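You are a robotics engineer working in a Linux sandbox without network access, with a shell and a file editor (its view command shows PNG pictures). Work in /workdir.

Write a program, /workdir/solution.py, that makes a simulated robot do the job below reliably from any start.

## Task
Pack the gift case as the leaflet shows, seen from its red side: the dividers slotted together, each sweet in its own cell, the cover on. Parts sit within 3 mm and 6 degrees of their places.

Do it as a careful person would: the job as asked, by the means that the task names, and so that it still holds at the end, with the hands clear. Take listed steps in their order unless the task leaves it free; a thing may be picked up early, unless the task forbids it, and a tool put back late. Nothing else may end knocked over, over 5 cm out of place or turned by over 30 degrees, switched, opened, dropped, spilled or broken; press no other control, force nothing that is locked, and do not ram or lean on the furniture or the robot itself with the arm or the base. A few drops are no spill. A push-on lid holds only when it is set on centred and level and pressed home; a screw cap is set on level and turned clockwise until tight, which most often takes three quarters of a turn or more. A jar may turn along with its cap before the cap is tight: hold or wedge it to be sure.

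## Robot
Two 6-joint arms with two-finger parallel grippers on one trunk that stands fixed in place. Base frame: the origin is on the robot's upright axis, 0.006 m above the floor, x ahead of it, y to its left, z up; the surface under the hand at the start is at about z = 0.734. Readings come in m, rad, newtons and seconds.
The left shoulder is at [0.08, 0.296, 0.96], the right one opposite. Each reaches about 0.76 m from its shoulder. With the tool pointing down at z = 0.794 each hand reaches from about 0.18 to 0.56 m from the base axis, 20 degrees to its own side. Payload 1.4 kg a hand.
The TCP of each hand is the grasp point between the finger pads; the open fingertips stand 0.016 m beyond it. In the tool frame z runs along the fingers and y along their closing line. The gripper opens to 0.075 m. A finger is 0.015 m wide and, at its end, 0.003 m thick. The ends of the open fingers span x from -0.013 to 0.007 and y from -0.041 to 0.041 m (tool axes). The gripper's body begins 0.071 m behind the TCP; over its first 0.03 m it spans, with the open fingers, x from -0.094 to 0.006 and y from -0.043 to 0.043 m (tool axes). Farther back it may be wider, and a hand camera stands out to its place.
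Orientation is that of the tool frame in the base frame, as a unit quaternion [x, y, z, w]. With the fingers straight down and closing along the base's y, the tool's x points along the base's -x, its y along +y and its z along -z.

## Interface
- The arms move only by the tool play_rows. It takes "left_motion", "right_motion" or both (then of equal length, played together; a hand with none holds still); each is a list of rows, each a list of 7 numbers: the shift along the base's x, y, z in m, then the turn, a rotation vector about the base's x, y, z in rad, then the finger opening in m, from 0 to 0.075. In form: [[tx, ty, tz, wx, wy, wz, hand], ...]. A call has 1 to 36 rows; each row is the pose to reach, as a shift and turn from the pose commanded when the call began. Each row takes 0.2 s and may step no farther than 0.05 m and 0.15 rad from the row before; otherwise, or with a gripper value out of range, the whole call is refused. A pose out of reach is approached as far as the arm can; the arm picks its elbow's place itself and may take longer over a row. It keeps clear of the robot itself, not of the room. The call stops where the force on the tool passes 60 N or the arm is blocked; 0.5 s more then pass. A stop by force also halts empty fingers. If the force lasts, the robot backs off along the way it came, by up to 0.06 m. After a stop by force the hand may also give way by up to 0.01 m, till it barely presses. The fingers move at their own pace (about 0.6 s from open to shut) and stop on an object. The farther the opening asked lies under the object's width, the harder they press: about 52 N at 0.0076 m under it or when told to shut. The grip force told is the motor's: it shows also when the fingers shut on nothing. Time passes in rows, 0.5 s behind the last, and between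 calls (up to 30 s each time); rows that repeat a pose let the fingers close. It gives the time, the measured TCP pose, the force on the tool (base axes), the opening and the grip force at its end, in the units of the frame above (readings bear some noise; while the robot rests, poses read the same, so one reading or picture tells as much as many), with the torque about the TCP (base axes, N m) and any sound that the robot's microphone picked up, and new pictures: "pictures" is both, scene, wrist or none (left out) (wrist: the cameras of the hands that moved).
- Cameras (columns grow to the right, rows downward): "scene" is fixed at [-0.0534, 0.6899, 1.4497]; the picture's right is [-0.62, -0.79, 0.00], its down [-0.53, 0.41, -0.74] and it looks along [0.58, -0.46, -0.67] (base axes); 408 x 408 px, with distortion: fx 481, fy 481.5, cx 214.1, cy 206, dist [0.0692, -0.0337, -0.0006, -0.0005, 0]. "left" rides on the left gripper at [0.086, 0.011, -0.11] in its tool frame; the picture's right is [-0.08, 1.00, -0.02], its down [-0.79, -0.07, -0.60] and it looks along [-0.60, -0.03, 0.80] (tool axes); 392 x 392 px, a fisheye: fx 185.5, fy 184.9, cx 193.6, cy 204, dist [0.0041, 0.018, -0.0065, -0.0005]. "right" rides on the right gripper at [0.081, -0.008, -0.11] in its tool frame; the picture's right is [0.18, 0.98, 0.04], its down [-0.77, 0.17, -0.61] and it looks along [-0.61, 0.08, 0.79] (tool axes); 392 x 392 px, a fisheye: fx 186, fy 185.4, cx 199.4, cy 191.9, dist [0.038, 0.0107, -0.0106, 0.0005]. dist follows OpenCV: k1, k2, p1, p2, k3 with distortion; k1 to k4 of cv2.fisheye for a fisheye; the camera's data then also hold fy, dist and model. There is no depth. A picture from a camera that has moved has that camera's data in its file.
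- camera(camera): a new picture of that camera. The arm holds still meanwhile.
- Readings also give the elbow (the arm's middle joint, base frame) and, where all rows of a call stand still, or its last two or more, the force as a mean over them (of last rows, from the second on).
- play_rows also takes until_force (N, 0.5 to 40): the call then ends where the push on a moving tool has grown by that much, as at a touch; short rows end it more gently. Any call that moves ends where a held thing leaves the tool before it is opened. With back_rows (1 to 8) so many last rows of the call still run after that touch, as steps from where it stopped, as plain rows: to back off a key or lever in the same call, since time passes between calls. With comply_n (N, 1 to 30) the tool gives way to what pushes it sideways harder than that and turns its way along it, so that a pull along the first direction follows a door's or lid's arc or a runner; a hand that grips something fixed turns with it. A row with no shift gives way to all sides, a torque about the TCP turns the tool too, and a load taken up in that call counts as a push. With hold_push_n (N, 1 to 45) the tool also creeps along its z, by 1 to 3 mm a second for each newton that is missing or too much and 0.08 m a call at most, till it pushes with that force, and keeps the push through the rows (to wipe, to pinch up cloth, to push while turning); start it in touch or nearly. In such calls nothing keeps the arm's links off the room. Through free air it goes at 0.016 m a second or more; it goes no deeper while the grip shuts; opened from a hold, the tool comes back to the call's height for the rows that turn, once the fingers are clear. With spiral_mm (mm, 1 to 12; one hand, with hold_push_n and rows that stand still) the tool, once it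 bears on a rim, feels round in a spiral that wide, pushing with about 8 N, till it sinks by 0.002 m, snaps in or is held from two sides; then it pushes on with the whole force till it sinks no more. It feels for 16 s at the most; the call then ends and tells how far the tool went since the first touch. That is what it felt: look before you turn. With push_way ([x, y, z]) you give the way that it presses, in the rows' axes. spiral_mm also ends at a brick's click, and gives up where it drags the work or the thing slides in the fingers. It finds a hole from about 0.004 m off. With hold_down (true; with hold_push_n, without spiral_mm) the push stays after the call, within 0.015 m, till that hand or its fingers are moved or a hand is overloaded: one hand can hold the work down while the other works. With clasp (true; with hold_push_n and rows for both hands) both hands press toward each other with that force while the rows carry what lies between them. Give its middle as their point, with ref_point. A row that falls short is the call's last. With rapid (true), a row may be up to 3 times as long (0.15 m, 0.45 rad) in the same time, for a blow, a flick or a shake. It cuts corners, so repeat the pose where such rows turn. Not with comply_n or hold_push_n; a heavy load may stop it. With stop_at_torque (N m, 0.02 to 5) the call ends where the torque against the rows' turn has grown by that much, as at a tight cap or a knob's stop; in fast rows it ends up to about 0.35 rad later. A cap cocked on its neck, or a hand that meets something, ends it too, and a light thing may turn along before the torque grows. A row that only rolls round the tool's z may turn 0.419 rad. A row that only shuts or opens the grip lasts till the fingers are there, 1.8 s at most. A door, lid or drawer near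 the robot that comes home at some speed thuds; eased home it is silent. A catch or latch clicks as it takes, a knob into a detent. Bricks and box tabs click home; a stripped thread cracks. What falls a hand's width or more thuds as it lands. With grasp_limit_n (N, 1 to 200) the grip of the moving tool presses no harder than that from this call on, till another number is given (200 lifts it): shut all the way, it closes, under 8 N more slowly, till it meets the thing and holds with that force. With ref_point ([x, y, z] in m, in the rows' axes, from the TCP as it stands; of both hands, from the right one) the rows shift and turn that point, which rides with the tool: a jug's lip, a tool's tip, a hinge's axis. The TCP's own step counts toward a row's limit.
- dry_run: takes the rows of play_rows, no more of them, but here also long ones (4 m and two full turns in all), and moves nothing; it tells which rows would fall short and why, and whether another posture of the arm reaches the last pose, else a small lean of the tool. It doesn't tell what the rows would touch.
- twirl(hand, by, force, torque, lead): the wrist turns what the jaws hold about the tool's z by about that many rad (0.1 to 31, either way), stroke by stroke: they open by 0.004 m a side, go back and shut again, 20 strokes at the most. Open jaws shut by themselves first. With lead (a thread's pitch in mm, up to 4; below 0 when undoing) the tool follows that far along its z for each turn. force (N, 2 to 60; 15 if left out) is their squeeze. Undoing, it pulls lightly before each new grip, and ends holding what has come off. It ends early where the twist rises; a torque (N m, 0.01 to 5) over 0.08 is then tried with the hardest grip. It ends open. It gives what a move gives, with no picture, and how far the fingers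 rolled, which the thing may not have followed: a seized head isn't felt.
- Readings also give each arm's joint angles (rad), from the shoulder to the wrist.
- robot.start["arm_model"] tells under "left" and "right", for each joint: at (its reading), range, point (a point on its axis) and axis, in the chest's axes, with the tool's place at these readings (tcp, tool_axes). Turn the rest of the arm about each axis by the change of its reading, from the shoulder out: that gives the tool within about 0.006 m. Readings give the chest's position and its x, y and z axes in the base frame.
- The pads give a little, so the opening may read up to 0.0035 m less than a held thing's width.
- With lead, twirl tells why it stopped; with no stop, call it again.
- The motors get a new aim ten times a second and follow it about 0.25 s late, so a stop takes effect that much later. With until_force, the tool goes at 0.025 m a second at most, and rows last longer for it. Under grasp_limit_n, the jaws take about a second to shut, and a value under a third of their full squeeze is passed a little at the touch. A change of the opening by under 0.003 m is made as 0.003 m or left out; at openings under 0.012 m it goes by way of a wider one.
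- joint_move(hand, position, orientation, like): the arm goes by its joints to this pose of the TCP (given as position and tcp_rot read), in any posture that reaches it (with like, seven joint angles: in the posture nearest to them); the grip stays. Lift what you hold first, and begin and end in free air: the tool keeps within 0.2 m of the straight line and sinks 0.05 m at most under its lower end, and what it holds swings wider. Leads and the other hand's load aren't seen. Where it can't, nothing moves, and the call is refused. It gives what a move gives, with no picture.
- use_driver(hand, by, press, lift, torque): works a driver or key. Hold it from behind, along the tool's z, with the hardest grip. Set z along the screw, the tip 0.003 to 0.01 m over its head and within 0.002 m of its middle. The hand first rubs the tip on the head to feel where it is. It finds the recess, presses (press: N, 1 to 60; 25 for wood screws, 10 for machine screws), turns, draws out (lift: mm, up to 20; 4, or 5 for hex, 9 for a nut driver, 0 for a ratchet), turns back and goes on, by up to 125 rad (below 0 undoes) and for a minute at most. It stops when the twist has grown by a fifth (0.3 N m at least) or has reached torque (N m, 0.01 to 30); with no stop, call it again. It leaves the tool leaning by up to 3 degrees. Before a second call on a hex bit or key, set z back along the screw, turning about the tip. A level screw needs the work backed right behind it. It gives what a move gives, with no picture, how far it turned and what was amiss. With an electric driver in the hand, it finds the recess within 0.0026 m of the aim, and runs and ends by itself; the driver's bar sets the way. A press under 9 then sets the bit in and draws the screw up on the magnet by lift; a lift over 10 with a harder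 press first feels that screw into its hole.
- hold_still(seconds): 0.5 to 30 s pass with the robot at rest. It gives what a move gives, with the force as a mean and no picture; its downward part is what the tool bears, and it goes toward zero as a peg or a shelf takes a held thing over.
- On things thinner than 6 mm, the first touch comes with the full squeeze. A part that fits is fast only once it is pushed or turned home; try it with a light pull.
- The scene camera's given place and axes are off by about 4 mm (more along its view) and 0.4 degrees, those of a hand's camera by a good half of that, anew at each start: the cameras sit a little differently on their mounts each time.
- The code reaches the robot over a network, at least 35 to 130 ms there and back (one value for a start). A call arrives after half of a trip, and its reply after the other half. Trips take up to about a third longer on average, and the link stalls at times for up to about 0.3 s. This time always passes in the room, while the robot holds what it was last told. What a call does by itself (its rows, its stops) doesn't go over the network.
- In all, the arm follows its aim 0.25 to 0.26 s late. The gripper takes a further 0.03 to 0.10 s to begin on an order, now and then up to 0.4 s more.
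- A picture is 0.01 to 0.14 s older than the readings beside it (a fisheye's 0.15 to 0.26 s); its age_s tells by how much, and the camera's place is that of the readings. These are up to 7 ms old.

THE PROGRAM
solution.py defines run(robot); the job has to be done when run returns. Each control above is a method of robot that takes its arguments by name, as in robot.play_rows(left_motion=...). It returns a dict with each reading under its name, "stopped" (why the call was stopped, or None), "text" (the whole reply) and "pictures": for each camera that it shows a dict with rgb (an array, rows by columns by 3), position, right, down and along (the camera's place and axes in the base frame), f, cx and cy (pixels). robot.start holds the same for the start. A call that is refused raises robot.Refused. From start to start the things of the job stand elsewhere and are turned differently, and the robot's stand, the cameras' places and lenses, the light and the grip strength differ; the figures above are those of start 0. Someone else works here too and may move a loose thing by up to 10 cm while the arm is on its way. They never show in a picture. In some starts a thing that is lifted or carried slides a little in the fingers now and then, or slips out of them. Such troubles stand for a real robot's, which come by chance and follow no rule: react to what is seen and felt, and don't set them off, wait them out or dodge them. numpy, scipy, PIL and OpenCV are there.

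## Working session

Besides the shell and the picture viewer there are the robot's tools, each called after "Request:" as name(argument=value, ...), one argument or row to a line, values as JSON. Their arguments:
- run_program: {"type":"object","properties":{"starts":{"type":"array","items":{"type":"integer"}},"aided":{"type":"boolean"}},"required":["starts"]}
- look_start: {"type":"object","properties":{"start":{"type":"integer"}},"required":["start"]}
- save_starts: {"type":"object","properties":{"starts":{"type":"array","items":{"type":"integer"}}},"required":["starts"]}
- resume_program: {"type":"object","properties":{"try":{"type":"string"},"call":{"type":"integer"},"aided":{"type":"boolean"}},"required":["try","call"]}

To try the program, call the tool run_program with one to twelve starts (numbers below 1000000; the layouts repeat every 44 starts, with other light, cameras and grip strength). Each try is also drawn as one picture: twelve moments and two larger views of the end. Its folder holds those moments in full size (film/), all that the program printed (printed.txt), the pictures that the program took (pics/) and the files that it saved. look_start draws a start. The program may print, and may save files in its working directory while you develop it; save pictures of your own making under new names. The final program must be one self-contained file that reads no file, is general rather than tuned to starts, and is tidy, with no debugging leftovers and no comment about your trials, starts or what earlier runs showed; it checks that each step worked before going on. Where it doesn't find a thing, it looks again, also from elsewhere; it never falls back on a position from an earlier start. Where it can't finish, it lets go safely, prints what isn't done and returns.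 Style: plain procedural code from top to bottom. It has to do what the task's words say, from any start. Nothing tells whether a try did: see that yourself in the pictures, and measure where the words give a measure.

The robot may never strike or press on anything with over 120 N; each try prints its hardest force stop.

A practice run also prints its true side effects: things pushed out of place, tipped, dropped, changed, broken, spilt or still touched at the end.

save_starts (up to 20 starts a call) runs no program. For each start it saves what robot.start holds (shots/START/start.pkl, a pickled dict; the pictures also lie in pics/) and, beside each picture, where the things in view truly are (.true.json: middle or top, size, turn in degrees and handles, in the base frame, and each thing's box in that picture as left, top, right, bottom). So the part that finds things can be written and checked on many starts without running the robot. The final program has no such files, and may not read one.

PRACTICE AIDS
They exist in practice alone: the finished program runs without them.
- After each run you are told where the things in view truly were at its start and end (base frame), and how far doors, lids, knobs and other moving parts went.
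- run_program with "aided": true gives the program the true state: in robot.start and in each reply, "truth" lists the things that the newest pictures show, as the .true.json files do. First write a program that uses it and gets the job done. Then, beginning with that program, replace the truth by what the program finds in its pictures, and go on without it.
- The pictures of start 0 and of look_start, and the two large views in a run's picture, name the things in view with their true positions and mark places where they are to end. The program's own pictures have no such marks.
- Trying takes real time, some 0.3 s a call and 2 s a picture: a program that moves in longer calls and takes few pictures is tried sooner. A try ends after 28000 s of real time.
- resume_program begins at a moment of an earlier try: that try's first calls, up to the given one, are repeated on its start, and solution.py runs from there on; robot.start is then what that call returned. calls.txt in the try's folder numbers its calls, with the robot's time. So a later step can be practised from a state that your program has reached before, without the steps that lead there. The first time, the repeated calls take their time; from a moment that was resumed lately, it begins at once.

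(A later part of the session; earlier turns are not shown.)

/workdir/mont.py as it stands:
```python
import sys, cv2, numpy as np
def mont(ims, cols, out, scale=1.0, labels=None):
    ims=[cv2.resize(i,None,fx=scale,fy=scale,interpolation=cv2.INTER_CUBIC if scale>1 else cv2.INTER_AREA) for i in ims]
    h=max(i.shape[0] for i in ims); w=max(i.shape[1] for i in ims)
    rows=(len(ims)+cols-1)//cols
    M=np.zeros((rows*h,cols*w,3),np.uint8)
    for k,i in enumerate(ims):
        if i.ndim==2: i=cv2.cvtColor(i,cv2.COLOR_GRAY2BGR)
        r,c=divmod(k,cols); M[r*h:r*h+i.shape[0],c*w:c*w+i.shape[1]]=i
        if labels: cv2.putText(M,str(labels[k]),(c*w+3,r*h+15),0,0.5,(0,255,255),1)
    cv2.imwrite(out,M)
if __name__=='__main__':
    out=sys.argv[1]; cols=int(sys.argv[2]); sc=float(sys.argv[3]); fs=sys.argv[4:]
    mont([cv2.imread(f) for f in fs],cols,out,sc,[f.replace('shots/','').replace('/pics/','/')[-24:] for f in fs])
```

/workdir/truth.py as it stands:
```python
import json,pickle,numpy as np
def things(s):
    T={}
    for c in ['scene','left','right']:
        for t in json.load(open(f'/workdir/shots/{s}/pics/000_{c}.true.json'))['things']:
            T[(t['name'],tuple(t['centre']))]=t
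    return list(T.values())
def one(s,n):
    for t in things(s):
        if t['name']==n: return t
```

View /workdir/v/a.png

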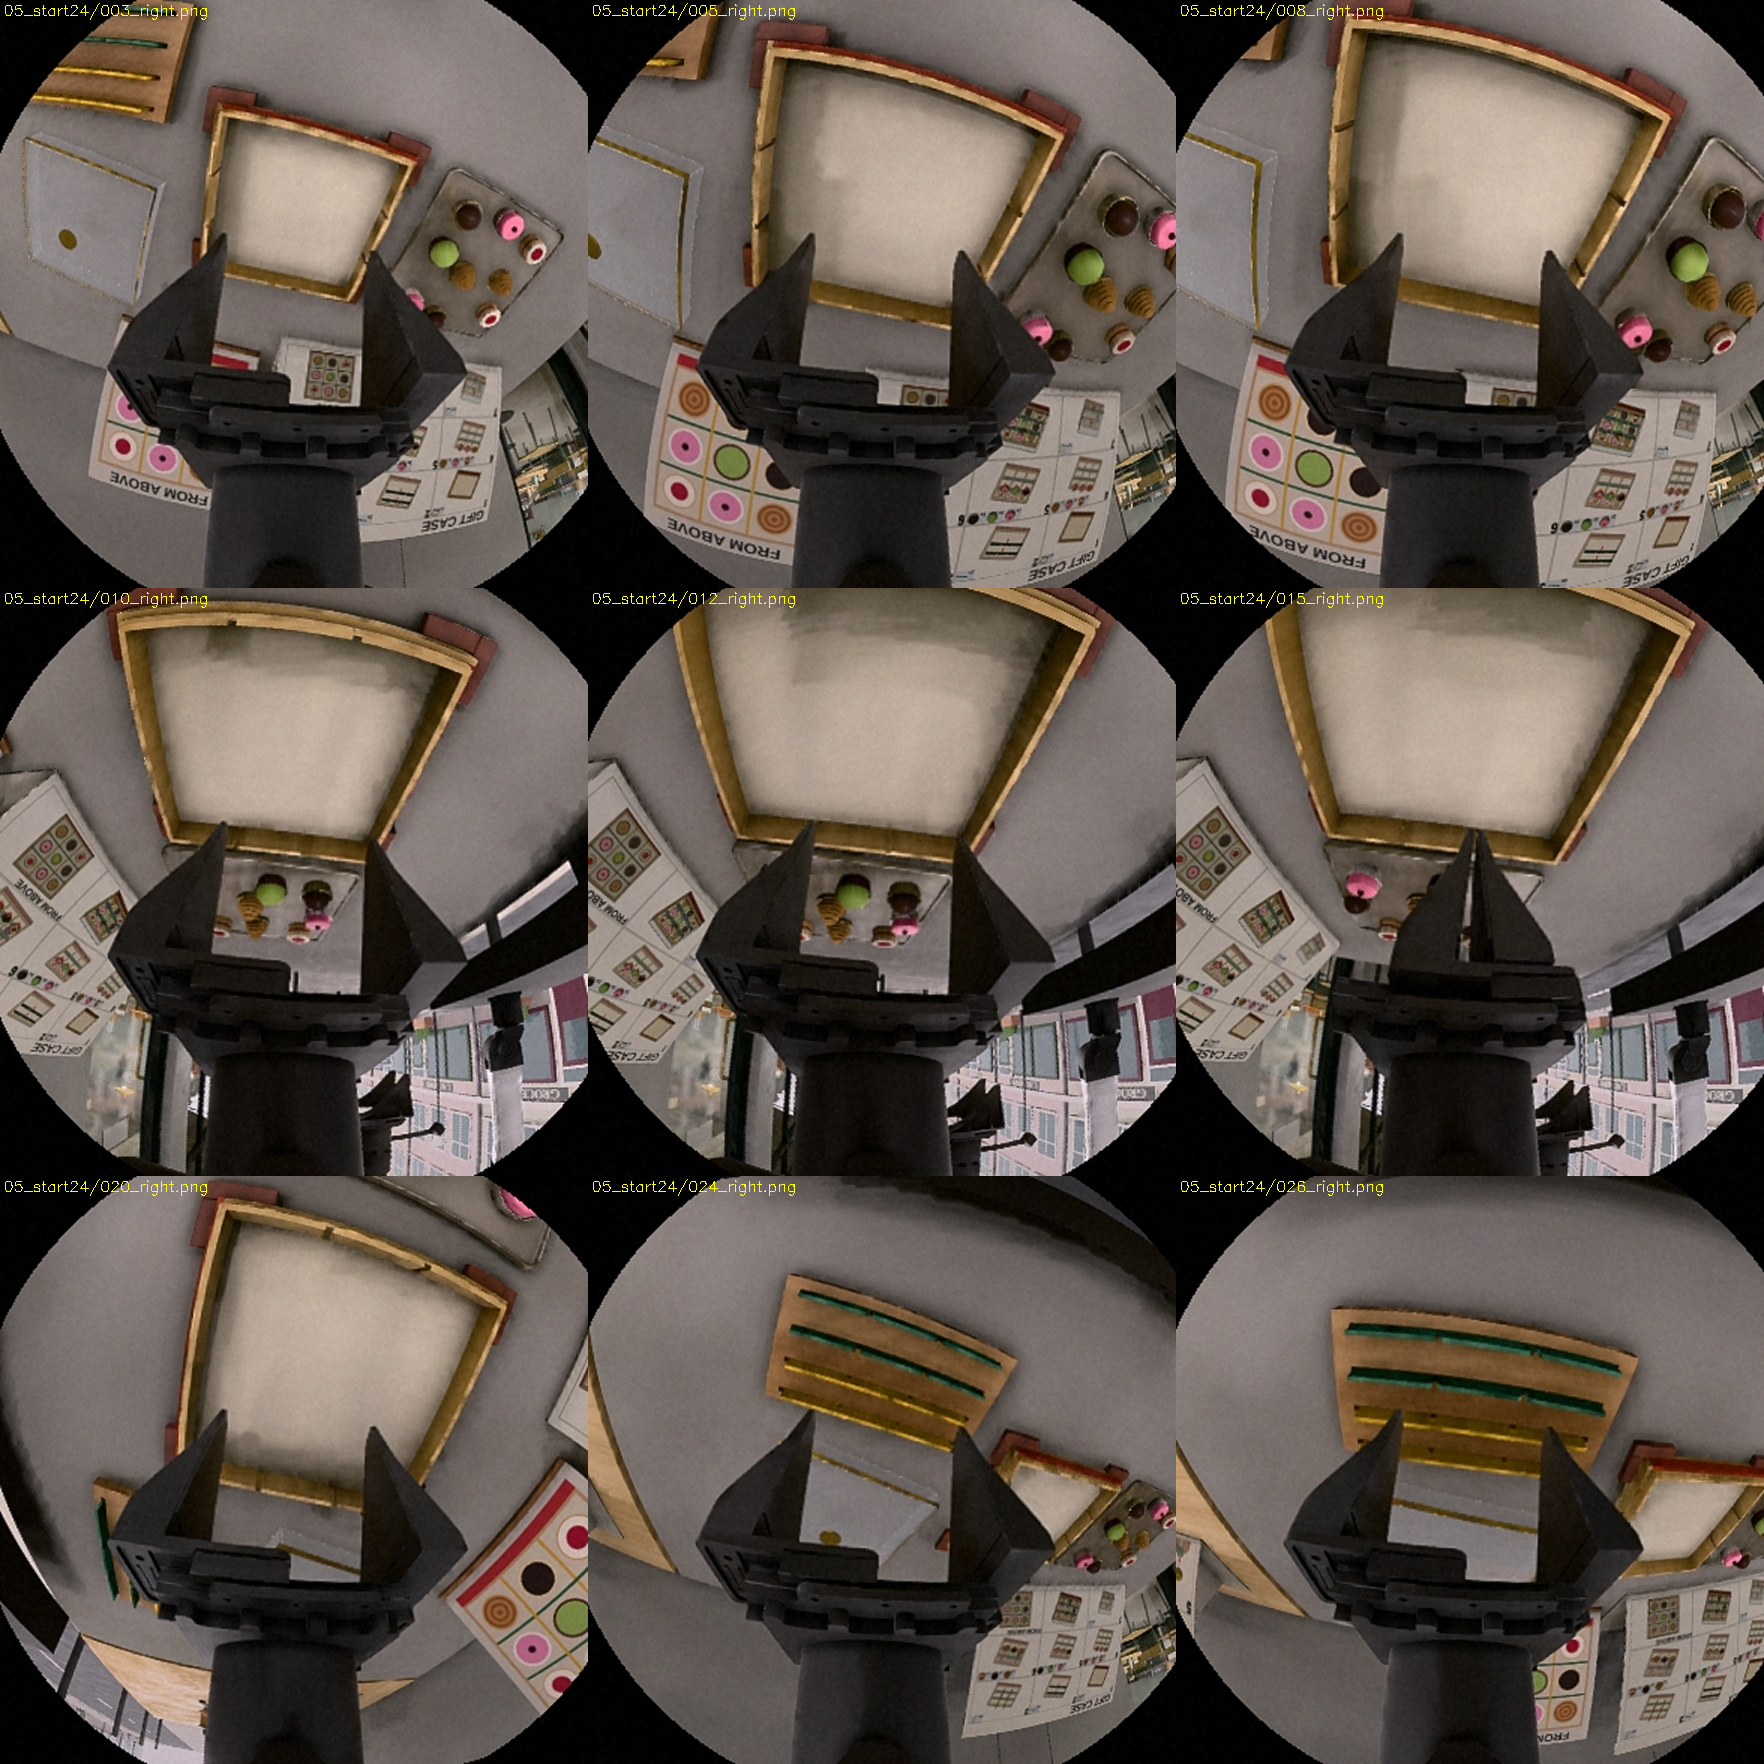

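```bash
cd /workdir && cat runs/005_start24/calls.txt | head -12 | cut -c1-200; python3 - <<'E'
import cv2
from mont import mont
d='runs/005_start24/pics/'
def cr(f,x,y,w,h,s,rot=False):
    i=cv2.imread(d+f)[y:y+h,x:x+w]
    if rot: i=i[::-1,::-1].copy()
    return cv2.resize(i,None,fx=s,fy=s,interpolation=cv2.INTER_CUBIC)
mont([cr('010_right.png',65,0,280,90,5),cr('026_right.png',80,75,280,110,5),cr('020_right.png',110,0,280,110,5)],1,'v/a.png')
mont([cv2.imread(d+f) for f in ['028_right.png','031_right.png','035_right.png','037_right.png','039_right.png','045_left.png']],3,'v/b.png',1.5)
E
```

```text
1 1.0 s play_rows
2 2.7 s play_rows
3 2.9 s camera
4 4.3 s play_rows
5 4.5 s camera
6 5.5 s play_rows
7 5.6 s camera
8 8.9 s play_rows
9 9.0 s camera
10 10.1 s play_rows
11 10.2 s camera
12 12.2 s play_rows
```

View /workdir/v/a.png

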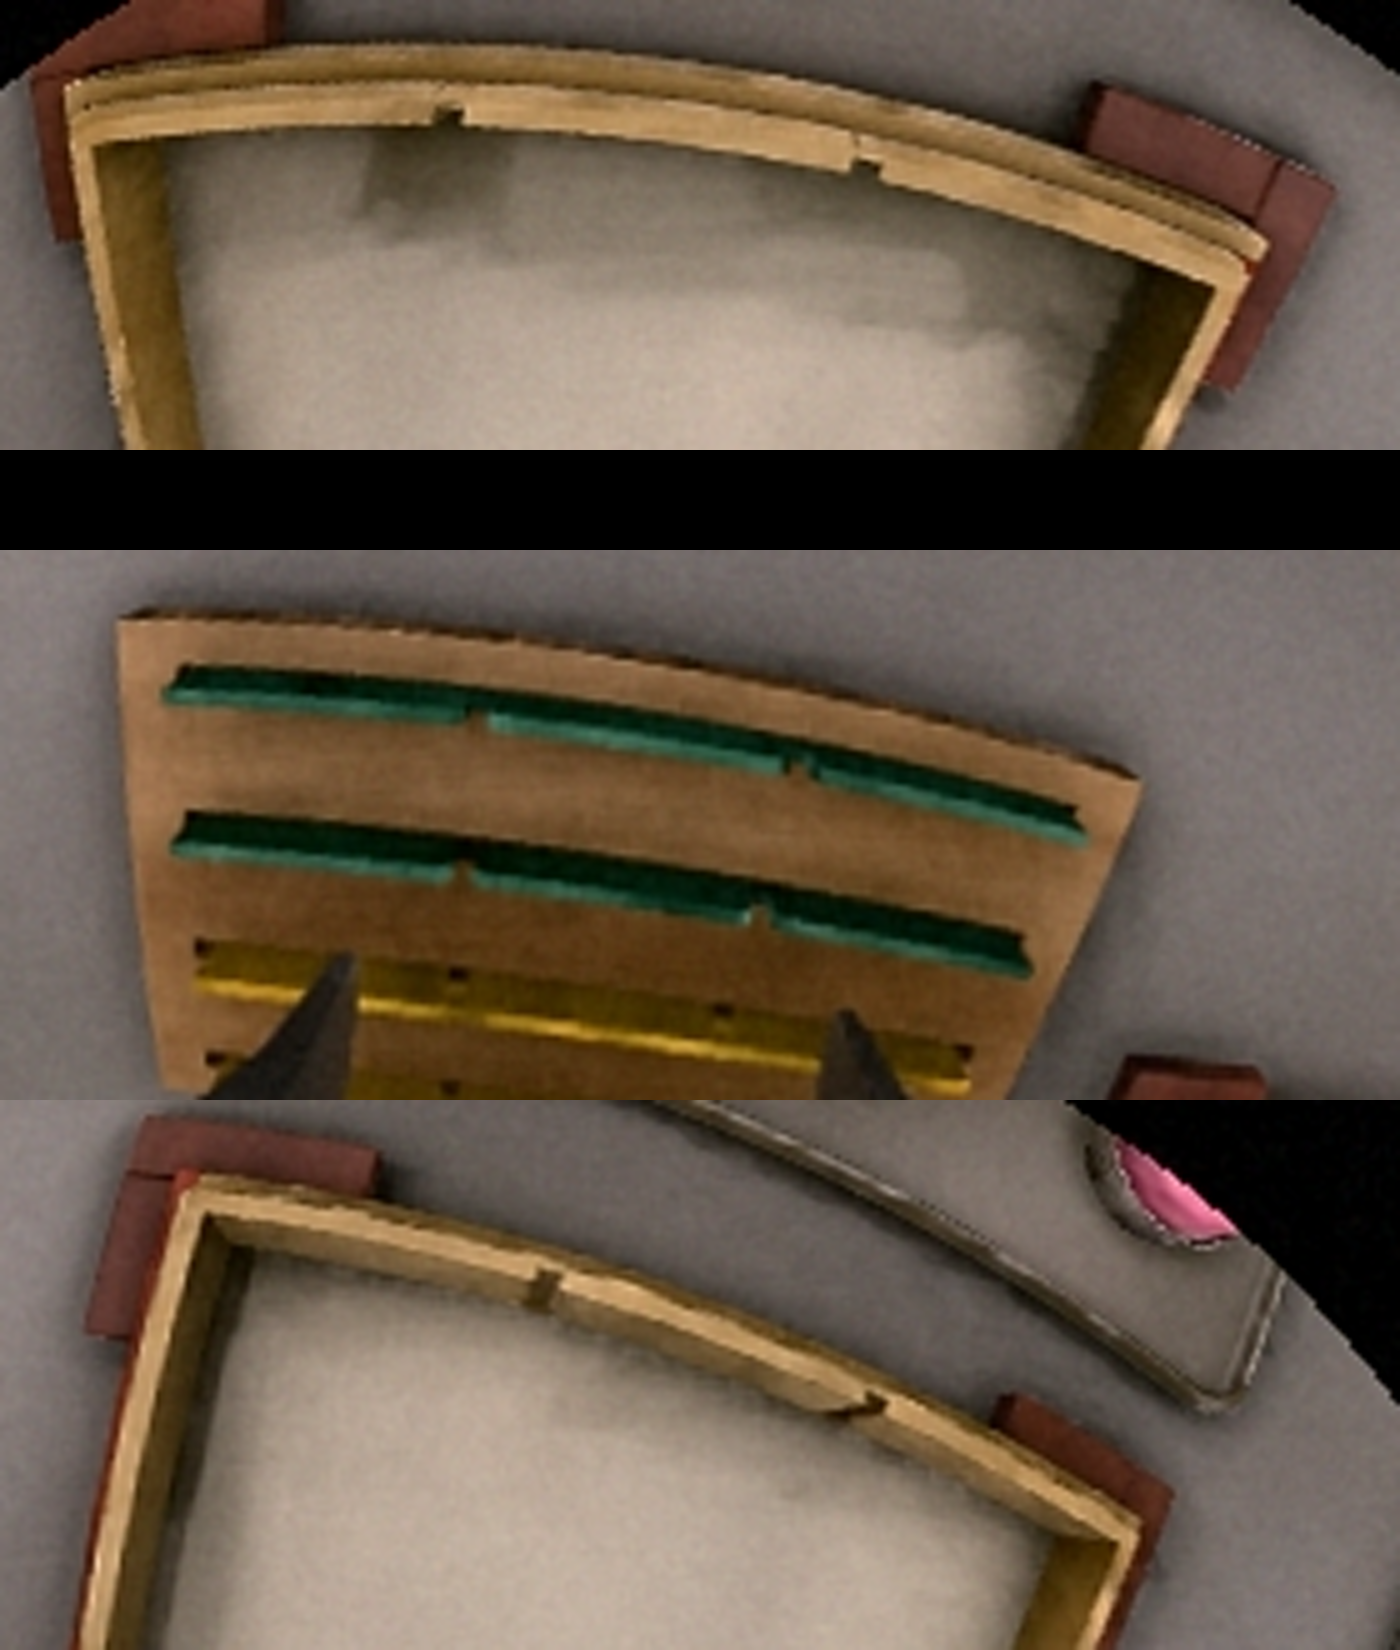

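View /workdir/v/b.png

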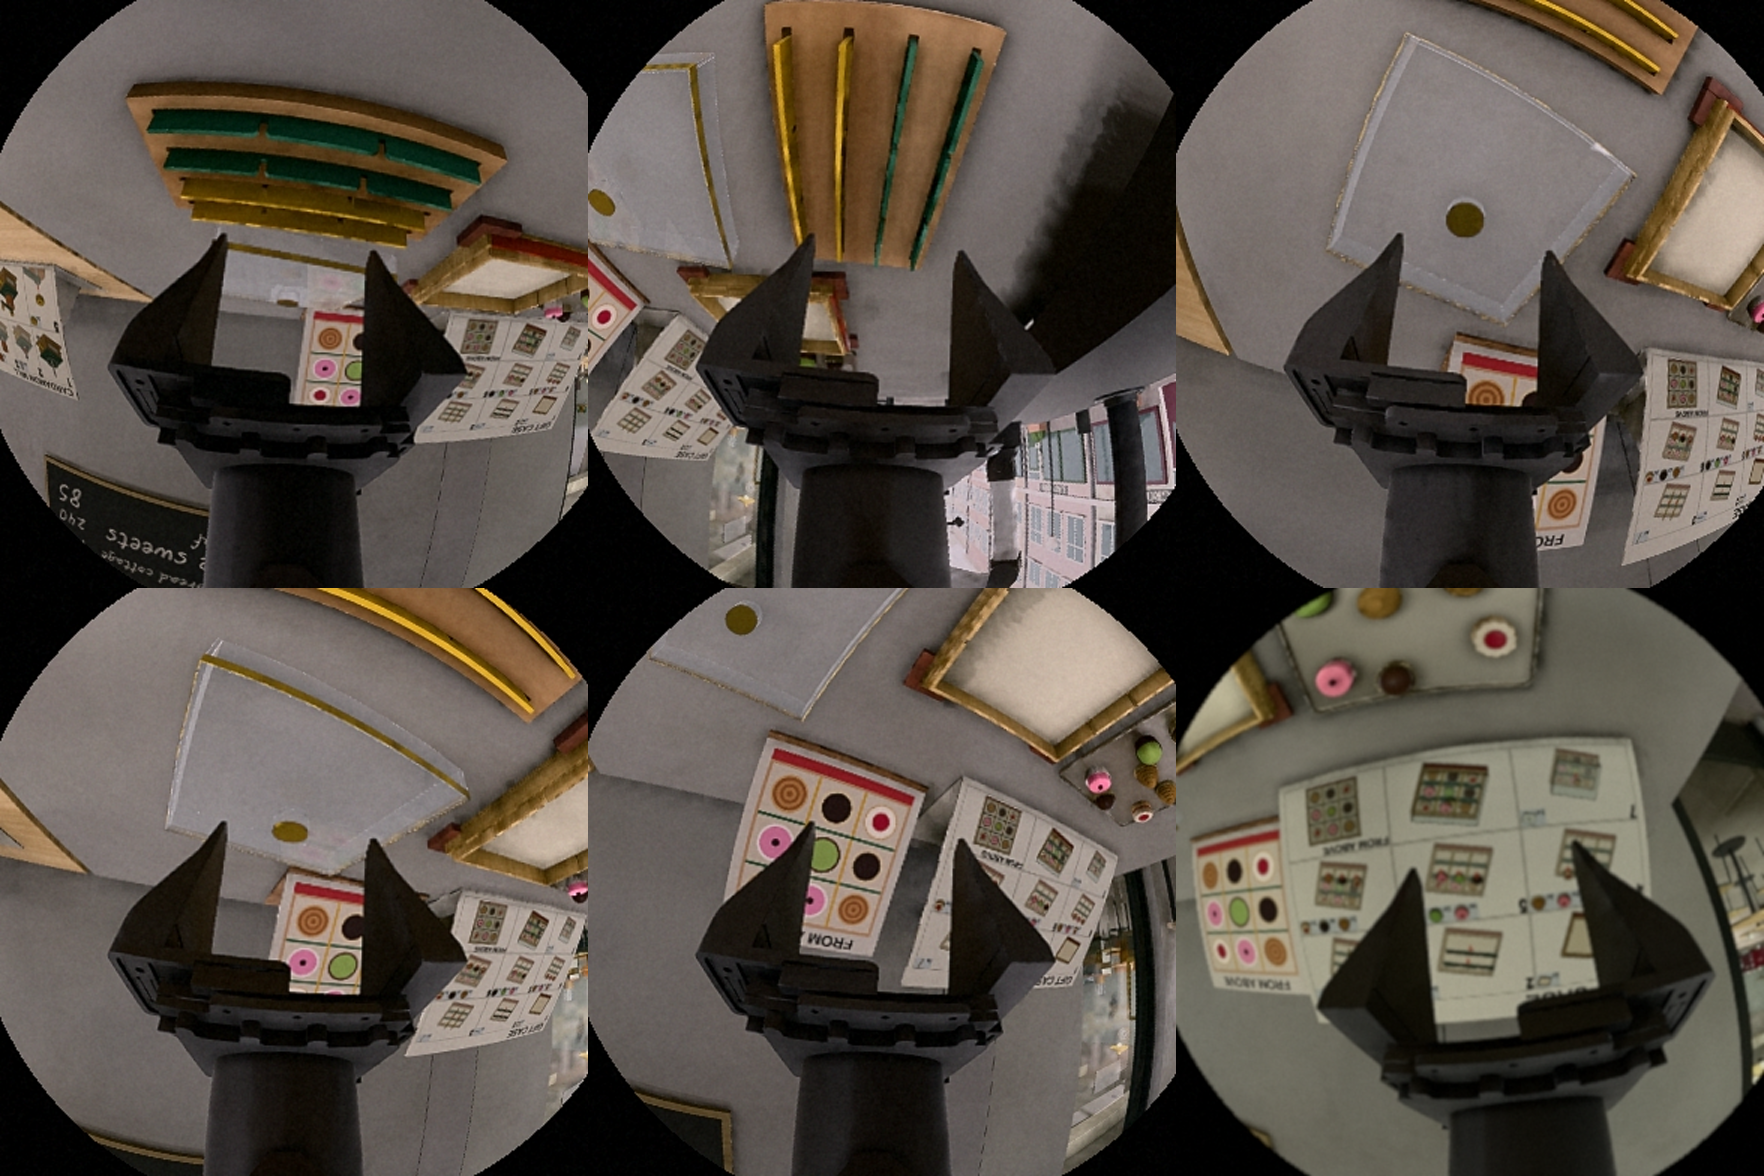

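```bash
cd /workdir && python3 - <<'E'
import numpy as np
from truth import *
from scipy.optimize import least_squares
np.set_printoptions(precision=4,suppress=True,linewidth=200)
obs=[];keys=[]
def add(s,k,v):
    if k not in keys: keys.append(k)
    obs.append((s,keys.index(k),v))
for s in range(44):
    T=things(s); r=one(s,'divider rack'); z0=one(s,'clear cover')['foot_top_z'][0]
    for t in T:
        if t['name']=='sweets tray': 
            add(s,'tray h',t['size'][2]); continue
        for i in range(3): add(s,t['name']+str(i),t['size'][i])
        add(s,t['name']+' foot',t['foot_top_z'][0]-z0)
    if r:
        a=np.radians(r['yaw']+90); f=np.array([np.cos(a),np.sin(a),0]); l=np.array([-f[1],f[0],0])
        D=sorted([((np.array(t['centre'])-r['centre'])@f,(np.array(t['centre'])-r['centre'])@l,t['name'][:2]) for t in T if t['name'].endswith('divider')])
        for i,d in enumerate(D): add(s,'slot%d'%i,d[0])
        if [d[2] for d in D]!=['gr','gr','go','go'] or max(abs(d[1]) for d in D)>0.0015: print(s,D)
    if any(t['tilt']!=0 for t in T): print(s,'tilt',[(t['name'],t['tilt']) for t in T if t['tilt']])
o=np.array(obs);si=o[:,0].astype(int);ki=o[:,1].astype(int)
ref=keys.index('clear cover0')
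def res(x): return np.r_[x[si]*x[44+ki]-o[:,2],100*(x[44+ref]-0.184)]
x=least_squares(res,np.r_[np.ones(44),np.ones(len(keys))*0.1]).x
for k,v in zip(keys,x[44:]): print(k,round(v*1000,2),end=' | ')
print(x[:44])
for s in range(44):
    P=np.array([t['centre'] for t in things(s) if t['size'][0]<0.05]); d=np.linalg.norm(P[:,None,:2]-P[None,:,:2],axis=2)+np.eye(len(P))
    t=one(s,'sweets tray')
    print(s,len(P),'mind %.3f'%(d.min()/x[s]),'far %.3f'%np.linalg.norm(P[:,:2]-[0.06,0.3],axis=1).max(),'cover %.3f'%np.linalg.norm(np.array(one(s,'clear cover')['centre'][:2])-[0.06,-0.3]), t and t['size'],end=' ;  ' if s%2==0 else '\n')
E
```

```text
green divider0 169.46 | green divider1 3.01 | green divider2 20.2 | green divider foot 6.07 | gold divider0 163.89 | gold divider1 3.01 | gold divider2 20.2 | gold divider foot 5.96 | beehive sweet0 35.75 | beehive sweet1 35.75 | beehive sweet2 30.09 | beehive sweet foot 4.01 | punch cake0 35.75 | punch cake1 35.75 | punch cake2 27.1 | punch cake foot 4.01 | jam biscuit0 35.75 | jam biscuit1 35.75 | jam biscuit2 23.17 | jam biscuit foot 4.01 | rum ball0 35.75 | rum ball1 35.75 | rum ball2 29.1 | rum ball foot 4.01 | marzipan dome0 35.75 | marzipan dome1 35.75 | marzipan dome2 28.1 | marzipan dome foot 4.01 | clear cover0 184.0 | clear cover1 184.0 | clear cover2 47.27 | clear cover foot -0.0 | tray h 8.05 | divider rack0 201.08 | divider rack1 112.55 | divider rack2 12.1 | divider rack foot -0.03 | slot0 -45.11 | slot1 -14.95 | slot2 15.18 | slot3 45.26 | gift case0 183.98 | gift case1 183.98 | gift case2 27.07 | gift case foot -0.07 | [0.9571 0.9341 0.9761 0.9617 1.0319 1.069  1.0237 1.0637 0.9329 1.0431 0.9376 1.0615 1.0421 1.0503 0.9457 1.0236 0.9888 0.9281 0.9271 1.0584 0.9296 1.069  1.0428 0.9534 1.0373 0.9841 0.9406 0.9434
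 0.9816 0.9608 0.9764 1.0319 0.9728 1.032  1.0468 0.9279 0.969  1.0434 1.056  0.9691 1.0299 0.9483 1.0616 0.9457]
0 9 mind 0.056 far 0.421 cover 0.623 [0.223, 0.223, 0.008] ;  1 9 mind 0.052 far 0.569 cover 0.537 None
2 9 mind 0.049 far 0.550 cover 0.670 [0.21, 0.21, 0.008] ;  3 9 mind 0.049 far 0.468 cover 0.562 [0.222, 0.222, 0.008]
4 9 mind 0.050 far 0.541 cover 0.519 [0.217, 0.217, 0.008] ;  5 9 mind 0.048 far 0.545 cover 0.577 None
6 9 mind 0.046 far 0.533 cover 0.445 None ;  7 9 mind 0.050 far 0.584 cover 0.695 None
8 9 mind 0.054 far 0.490 cover 0.567 [0.237, 0.237, 0.008] ;  9 9 mind 0.049 far 0.515 cover 0.563 None
10 9 mind 0.059 far 0.546 cover 0.530 None ;  11 9 mind 0.052 far 0.440 cover 0.571 None
12 9 mind 0.049 far 0.514 cover 0.508 None ;  13 9 mind 0.049 far 0.450 cover 0.572 None
14 9 mind 0.048 far 0.482 cover 0.567 None ;  15 9 mind 0.053 far 0.442 cover 0.570 None
16 9 mind 0.055 far 0.451 cover 0.569 [0.227, 0.227, 0.007] ;  17 9 mind 0.048 far 0.480 cover 0.420 [0.213, 0.213, 0.008]
18 9 mind 0.048 far 0.564 cover 0.645 [0.223, 0.223, 0.008] ;  19 9 mind 0.046 far 0.511 cover 0.578 None
20 9 mind 0.051 far 0.495 cover 0.494 None ;  21 9 mind 0.047 far 0.428 cover 0.533 None
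22 9 mind 0.053 far 0.503 cover 0.576 None ;  23 9 mind 0.047 far 0.540 cover 0.585 [0.204, 0.204, 0.008]
24 9 mind 0.051 far 0.562 cover 0.459 None ;  25 9 mind 0.052 far 0.856 cover 0.773 None
26 9 mind 0.051 far 0.516 cover 0.545 None ;  27 9 mind 0.050 far 0.533 cover 0.516 None
28 9 mind 0.057 far 0.445 cover 0.556 [0.23, 0.23, 0.008] ;  29 9 mind 0.051 far 0.429 cover 0.565 [0.236, 0.236, 0.008]
30 9 mind 0.048 far 0.543 cover 0.601 None ;  31 9 mind 0.058 far 0.391 cover 0.583 [0.218, 0.218, 0.008]
32 9 mind 0.049 far 0.410 cover 0.569 [0.213, 0.213, 0.008] ;  33 9 mind 0.048 far 0.534 cover 0.662 None
34 9 mind 0.048 far 0.632 cover 0.572 None ;  35 9 mind 0.060 far 0.386 cover 0.600 [0.232, 0.232, 0.007]
36 9 mind 0.059 far 0.591 cover 0.593 None ;  37 9 mind 0.048 far 0.549 cover 0.604 None
38 9 mind 0.049 far 0.462 cover 0.600 [0.207, 0.207, 0.007] ;  39 9 mind 0.049 far 0.544 cover 0.645 None
40 9 mind 0.051 far 0.496 cover 0.622 None ;  41 9 mind 0.049 far 0.424 cover 0.612 [0.211, 0.211, 0.008]
42 9 mind 0.053 far 0.562 cover 0.593 None ;  43 9 mind 0.049 far 0.430 cover 0.575 [0.232, 0.232, 0.008]
```

```bash
cd /workdir && cat > vis0.py <<'E'
import numpy as np, cv2, pickle
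from scipy.spatial.transform import Rotation as Rot
np.set_printoptions(precision=3,suppress=True,linewidth=200)
def rv(v): return Rot.from_rotvec(v).as_matrix()
def lg(R): return Rot.from_matrix(R).as_rotvec()
def pose(R=np.eye(3),p=(0,0,0)):
    T=np.eye(4);T[:3,:3]=R;T[:3,3]=p;return T
def inv(T): return pose(T[:3,:3].T,-T[:3,:3].T@T[:3,3])
def app(T,X): return np.asarray(X)@T[:3,:3].T+T[:3,3]
def tw(x): return pose(rv(x[3:6]),x[:3])
def untw(T): return np.r_[T[:3,3],lg(T[:3,:3])]
def show(T):
    x=untw(T); return np.r_[x[:3]*1000,np.degrees(x[3:])].round(2)
def campose(p):
    U,_,V=np.linalg.svd(np.c_[p['right'],p['down'],p['along']]); return pose(U@V,p['position'])
def toolpose(r,h): return pose(Rot.from_quat(r[h+'_tcp_rot']).as_matrix(),r[h+'_position'])
def project(p,X):
    k=p['dist']; x,y,z=X[...,0],X[...,1],X[...,2]
    if p['model']=='fisheye':
        r=np.hypot(x,y)+1e-12; t=np.arctan2(r,z); t2=np.minimum(t*t,2.2)
        s=t*(1+t2*(k[0]+t2*(k[1]+t2*(k[2]+t2*k[3]))))/r; a,b=x*s,y*s
    else:
        z=np.maximum(z,1e-3); x,y=x/z,y/z; r2=np.minimum(x*x+y*y,1); s=1+r2*(k[0]+r2*(k[1]+r2*k[4]))
        a=x*s+2*k[2]*x*y+k[3]*(r2+2*x*x); b=y*s+k[2]*(r2+2*y*y)+2*k[3]*x*y
    return np.stack([p['f']*a+p['cx'],p['fy']*b+p['cy']],-1)
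def unproject(p,uv):
    uv=np.asarray(uv,float); k=p['dist']
    a=(uv[...,0]-p['cx'])/p['f']; b=(uv[...,1]-p['cy'])/p['fy']
    if p['model']=='fisheye':
        d=np.hypot(a,b)+1e-12; t=d.copy()
        for _ in range(12):
            t2=np.minimum(t*t,2.2); t=d/(1+t2*(k[0]+t2*(k[1]+t2*(k[2]+t2*k[3]))))
        return np.stack([a/d*np.sin(t),b/d*np.sin(t),np.cos(t)],-1)
    X=np.stack([a,b,np.ones_like(a)],-1)
    for _ in range(8): X[...,:2]+=(uv-project(p,X))/p['f']
    return X/np.linalg.norm(X,axis=-1,keepdims=True)
def sample(img,uv):
    s=uv.shape[:-1]; u=uv.reshape(s[0],-1,2).astype(np.float32)
    o=cv2.remap(img,u[...,0],u[...,1],cv2.INTER_CUBIC,borderMode=cv2.BORDER_REPLICATE)
    return o.reshape(s+img.shape[2:])
def cast(boxes,C,D):
    "boxes n x 7 (lo,hi,material). returns t, material, face id"
    D=np.where(np.abs(D)<1e-12,1e-12,D)
    a=(boxes[None,:,:3]-C)/D[:,None]; b=(boxes[None,:,3:6]-C)/D[:,None]
    lo=np.minimum(a,b); tn=lo.max(2); tf=np.maximum(a,b).min(2)
    tn=np.where((tn<tf)&(tn>0),tn,np.inf); k=tn.argmin(1); i=np.arange(len(D)); t=tn[i,k]; hit=np.isfinite(t)
    ax=lo[i,k].argmax(1); lev=np.where(hit,C[ax]+np.where(hit,t,0)*D[i,ax],0)
    mat=np.where(hit,boxes[k,6],0).astype(int)
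    return t,mat,np.where(hit,mat+16*ax+64*np.round(lev*2e4),0).astype(int)
def case_geo(g):
    ri,ro,rb,hf,hs,ht,gp,gw,gd=g
    B=[[-ri,-ri,0,ri,ri,hf,2]]
    for s in (1,-1):
        for (o,h) in ((ro,ht),(rb,hs)):
            B.append([s*ri,-o,0,s*o,o,h,1]); B.append([-o,s*gd,0,o,s*o,h,1])
        for a,b in ((-ri,-gp-gw),(-gp+gw,gp-gw),(gp+gw,ri)): B.append([a,s*ri,0,b,s*gd,ht,1])
    B=np.array(B,float); B=np.c_[np.minimum(B[:,:3],B[:,3:6])/1000,np.maximum(B[:,:3],B[:,3:6])/1000,B[:,6]]
    X=[];T=[];L=[]
    u=np.linspace(-0.97,0.97,40)
    for n,(r,h) in enumerate(((ri,hf),(ri,ht),(ro,ht),(ro,hs),(rb,hs),(rb,0))):
        for k in range(4):
            R=rv([0,0,k*np.pi/2]); uu=u if n<5 else u[10:-10]
            X.append(np.c_[uu*0+r,uu*r,uu*0+h]@R.T); T.append(np.tile(R[:,1],(len(uu),1))); L+=[n*4+k]*len(uu)
    for s in (1,-1):
        for x in (-gp-gw,-gp+gw,gp-gw,gp+gw):
            X.append([[x,s*(ri+gd)/2,ht]]);T.append([[0,1,0]]);L.append(24)
        for x in (-gp,gp):
            X.append([[x,s*gd,ht]]);T.append([[1,0,0]]);L.append(25)
    return B,np.concatenate(X)/1000,np.concatenate(T),np.array(L)
def visible(p,Tco,B,X,T,apart=1.5):
    C=inv(Tco)[:3,3]; D=X-C; d=np.linalg.norm(D,axis=1,keepdims=True)
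    n=np.cross(D,T); n/=np.linalg.norm(n,axis=1,keepdims=True); px=n*d/p['f']
    t=cast(B,C,D)[0]
    _,m1,f1=cast(B,C,D-0.05*px); _,m2,f2=cast(B,C,D+0.05*px)
    _,_,g1=cast(B,C,D-apart*px); _,_,g2=cast(B,C,D+apart*px)
    uv=project(p,app(Tco,X)); tt=project(p,app(Tco,X+1e-4*T))-uv; tt/=np.linalg.norm(tt,axis=1,keepdims=True)
    nn=np.c_[-tt[:,1],tt[:,0]]; nn*=np.sign(((project(p,app(Tco,X+px))-uv)*nn).sum(1))[:,None]
    return (t>0.9995)&(f1!=f2),(f1==g1)&(f2==g2),m1,m2,uv,nn
def profile(img,uv,nn,L,step=0.25):
    o=np.arange(-L,L+1e-6,step); tt=np.c_[-nn[:,1],nn[:,0]]
    return o,sum(sample(img,uv[:,None]+o[None,:,None]*nn[:,None]+a*tt[:,None]) for a in (-1,0,1))/3
def peak(o,S):
    k=S.argmax(1); ok=(k>0)&(k<S.shape[1]-1); k=np.clip(k,1,S.shape[1]-2); i=np.arange(len(S))
    a,b,c=S[i,k-1],S[i,k],S[i,k+1]
    return o[k]+(o[1]-o[0])*np.clip(0.5*(a-c)/np.minimum(a-2*b+c,-1e-9),-1,1),b*ok
def draw(p,pts,sc=3,cols=None):
    im=cv2.resize(p['rgb'][...,::-1].copy(),None,fx=sc,fy=sc,interpolation=cv2.INTER_CUBIC)
    for k,P in enumerate(pts):
        for u in P:
            if np.isfinite(u).all() and abs(u).max()<2000: cv2.circle(im,tuple(np.round(((u+0.5)*sc-0.5)*16).astype(int)),14,[(255,0,0),(0,255,0),(0,0,255),(255,255,0)][k%4],-1,cv2.LINE_AA,4)
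    return im
E
cat > t1.py <<'E'
from vis0 import *
from mont import mont
from scipy.optimize import least_squares
S,LOG=pickle.load(open('runs/005_start24/log.pkl','rb'))
sc=1.0373
W=pose(rv([0,0,np.radians(-6)]),[0.477,-0.072,0.742])
g=np.array([82.5,88.5,92,5,21,27,28,2,85.3])*sc
views=[]
WARM=np.array([0,1,0.3])
def freemask(p):
    im=cv2.GaussianBlur(p['rgb'],(0,0),1).astype(float)
    dark=(im.max(2)<62)&(im[...,0]-im[...,2]<14)
    dark=cv2.morphologyEx(dark.astype(np.uint8),cv2.MORPH_OPEN,np.ones((3,3)))
    m=cv2.dilate(dark,np.ones((11,11)))==0; m[:3]=0;m[-3:]=0;m[:,:3]=0;m[:,-3:]=0; return m
def measure(p,Tco,g,L,fine):
    B,X,T,Lb=case_geo(g)
    v,alone,m1,m2,uv,nn=visible(p,Tco,B,X,T)
    ij=np.clip(np.round(uv).astype(int),0,391); v&=p['free'][ij[:,1],ij[:,0]]
    v&=alone&((Lb<12)|(Lb>=16)) if fine else m1!=m2
    idx=np.where(v)[0]; uv=uv[v];nn=nn[v]
    if fine:
        o,P=profile(p['im'],uv,nn,L+0.75); d,s=peak(o[3:-3],np.linalg.norm(P[:,6:]-P[:,:-6],axis=2)); ok=s>12
    else:
        o,P=profile(p['warm'],uv,nn,L+1,0.5); d,s=peak(o[2:-2],(P[:,4:]-P[:,:-4])*np.sign(WARM[m2[v]]-WARM[m1[v]])[:,None]); ok=s>0.08
    return idx[ok],(uv+d[:,None]*nn)[ok],nn[ok]
ims=[]
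for i in [0,1,2,3,4,5,7]:
    p=LOG[i][2]['pictures']['right']; p['im']=p['rgb'].astype(np.float32); p['free']=freemask(p)
    b=cv2.GaussianBlur(p['im'],(0,0),0.7); p['warm']=np.clip(np.log((b[...,0]+10)/(b[...,2]+10)),0,0.6)
    T0=inv(campose(p))@W; T=T0
    X=case_geo(g)[1]
    for L,fine in [(20,0),(12,0),(6,0),(3,0),(2,1),(1.5,1),(1.5,1)]:
        idx,q,nn=measure(p,T,g,L,fine)
        r=least_squares(lambda x:((project(p,app(T@tw(x),X[idx]))-q)*nn).sum(1),np.zeros(6),loss='cauchy',f_scale=L/5,x_scale=[.001]*3+[.01]*3)
        T=T@tw(r.x)
    views.append([p,T,LOG[i][3]])
    print(i,len(idx),np.median(abs(r.fun)))
for it in range(4):
    M=[measure(p,T,g,1.5,1) for p,T,_ in views]
    g0=g
    def res(x):
        gg=g0+x[:9]; X=case_geo(gg)[1]
        return np.concatenate([((project(p,app(T@tw(x[9+6*k:15+6*k]),X[idx]))-q)*nn).sum(1) for k,((p,T,_),(idx,q,nn)) in enumerate(zip(views,M))]+[x[:9]*np.array([.01,.01,100,.01,.01,100,.01,.01,.01])])
    r=least_squares(res,np.zeros(9+6*len(views)),loss='soft_l1',f_scale=0.25,x_scale=[1]*9+([.001]*3+[.01]*3)*len(views))
    g=g0+r.x[:9]
    for k,v in enumerate(views): v[1]=v[1]@tw(r.x[9+6*k:15+6*k])
    print(g/sc,np.median(abs(r.fun)))
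B,X,Tt,Lb=case_geo(g)
for (p,T,rd),(idx,q,nn) in zip(views,M):
    tool=toolpose(rd,'right'); Mt=inv(tool)@campose(p)
    true=W@inv(T)@inv(Mt)
    print(((true[:3,3]-tool[:3,3])*1000).round(1),np.degrees(lg(true[:3,:3]@tool[:3,:3].T)).round(2),show(inv(tool)@true)[3:],rd['right_joint angles'])
    e=((project(p,app(T,X[idx]))-q)*nn).sum(1)
    print('   ',{int(l):round(float(np.median(e[Lb[idx]==l])),2) for l in np.unique(Lb[idx]) if (Lb[idx]==l).sum()>5})
    ims.append(draw(p,[project(p,app(T,X[idx])),q],4)[:900,200:1500])
mont([ims[1],ims[3]],1,'v/a.png')
E
python3 t1.py
```

```text
0 289 0.1792406955926178
1 276 0.23045827583626308
2 308 0.15407518867880488
3 314 0.19176625368961858
4 272 0.14594315398164617
5 243 0.20672964032249064
7 295 0.17136120829187826
[82.932 87.795 92.     5.213 18.588 27.    28.02   2.134 85.303] 0.14066827982103253
[83.058 87.162 92.     5.19  17.909 27.    28.082  2.003 85.431] 0.15721078329468938
[83.099 87.165 92.     5.164 18.366 27.    28.09   1.966 85.555] 0.16175939380959448
[83.092 87.147 92.     5.158 18.331 27.    28.082  1.961 85.556] 0.1593078080611677
[0.4 0.9 1.8] [-1.4  -0.5   1.06] [ 1.4  -0.5  -1.06] [0.511, 0.846, 0.0, 0.866, 1.428, 1.566, 0.513]
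    {0: 0.0, 1: -0.02, 3: -0.05, 4: 0.07, 5: -0.04, 6: 0.01, 7: -0.07, 8: -0.13, 11: -0.08, 18: -0.11, 19: 0.58, 22: 1.04}
[0.2 3.5 1.4] [-1.36 -0.14  1.34] [ 1.36 -0.13 -1.34] [0.463, 1.154, 0.0, 0.639, 1.349, 1.566, 0.464]
    {0: 0.02, 1: -0.01, 3: -0.13, 4: -0.08, 5: -0.1, 7: 0.07, 8: 0.13, 9: 0.07, 10: -0.27, 18: 0.32}
[-1.6  2.9 -0.1] [-1.51 -0.17  1.26] [ 1.51 -0.17 -1.26] [0.452, 1.367, 0.0, 0.262, 1.508, 1.566, 0.456]
    {0: 0.01, 1: -0.02, 2: 0.37, 3: -0.11, 4: -0.07, 5: -0.12, 6: 0.27, 7: 0.04, 8: 0.23, 9: 0.08, 10: -0.63, 18: 0.01}
[-2.1 -1.8  1.1] [-1.97 -0.33  0.81] [ 0.24  1.93 -0.93] [0.492, 0.733, 0.0, 1.37, 0.845, 1.285, -0.942]
    {0: 0.02, 1: 0.03, 2: 0.09, 4: -0.14, 5: 0.16, 6: -0.07, 7: -0.05, 8: 0.11, 9: -0.07, 11: 0.54, 19: -0.07, 23: -0.08}
[-1.4 -3.   0.8] [-1.95 -0.45  0.92] [ 0.29  1.9  -1.08] [0.548, 0.801, 0.0, 1.337, 0.791, 1.288, -0.888]
    {0: -0.03, 1: -0.07, 2: 0.14, 4: -0.13, 5: -0.02, 6: -0.07, 7: 0.33, 8: 0.28, 9: -0.05, 10: 0.11, 11: -1.19, 19: -0.3}
[-1.7 -2.6  0.6] [-2.02 -0.48  0.88] [ 0.34  1.95 -1.06] [0.548, 0.801, 0.0, 1.335, 0.782, 1.292, -0.887]
    {0: -0.1, 1: -0.05, 2: 0.09, 4: -0.09, 5: -0.08, 6: -0.06, 7: 0.27, 8: 0.25, 9: -0.02, 10: 0.07, 11: -1.25, 19: -0.3}
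[ 1.7  1.1 -0.1] [-1.97 -0.31  1.32] [-0.08 -1.98 -1.34] [0.33, 0.716, 0.0, 1.543, 0.834, 1.408, 1.901]
    {0: -0.03, 1: -0.02, 2: 0.03, 3: 0.07, 4: -0.13, 5: -0.02, 6: 0.15, 7: -0.18, 8: 0.17, 9: 0.2, 10: -0.29, 11: 0.15, 17: -0.12, 18: 0.89}
```

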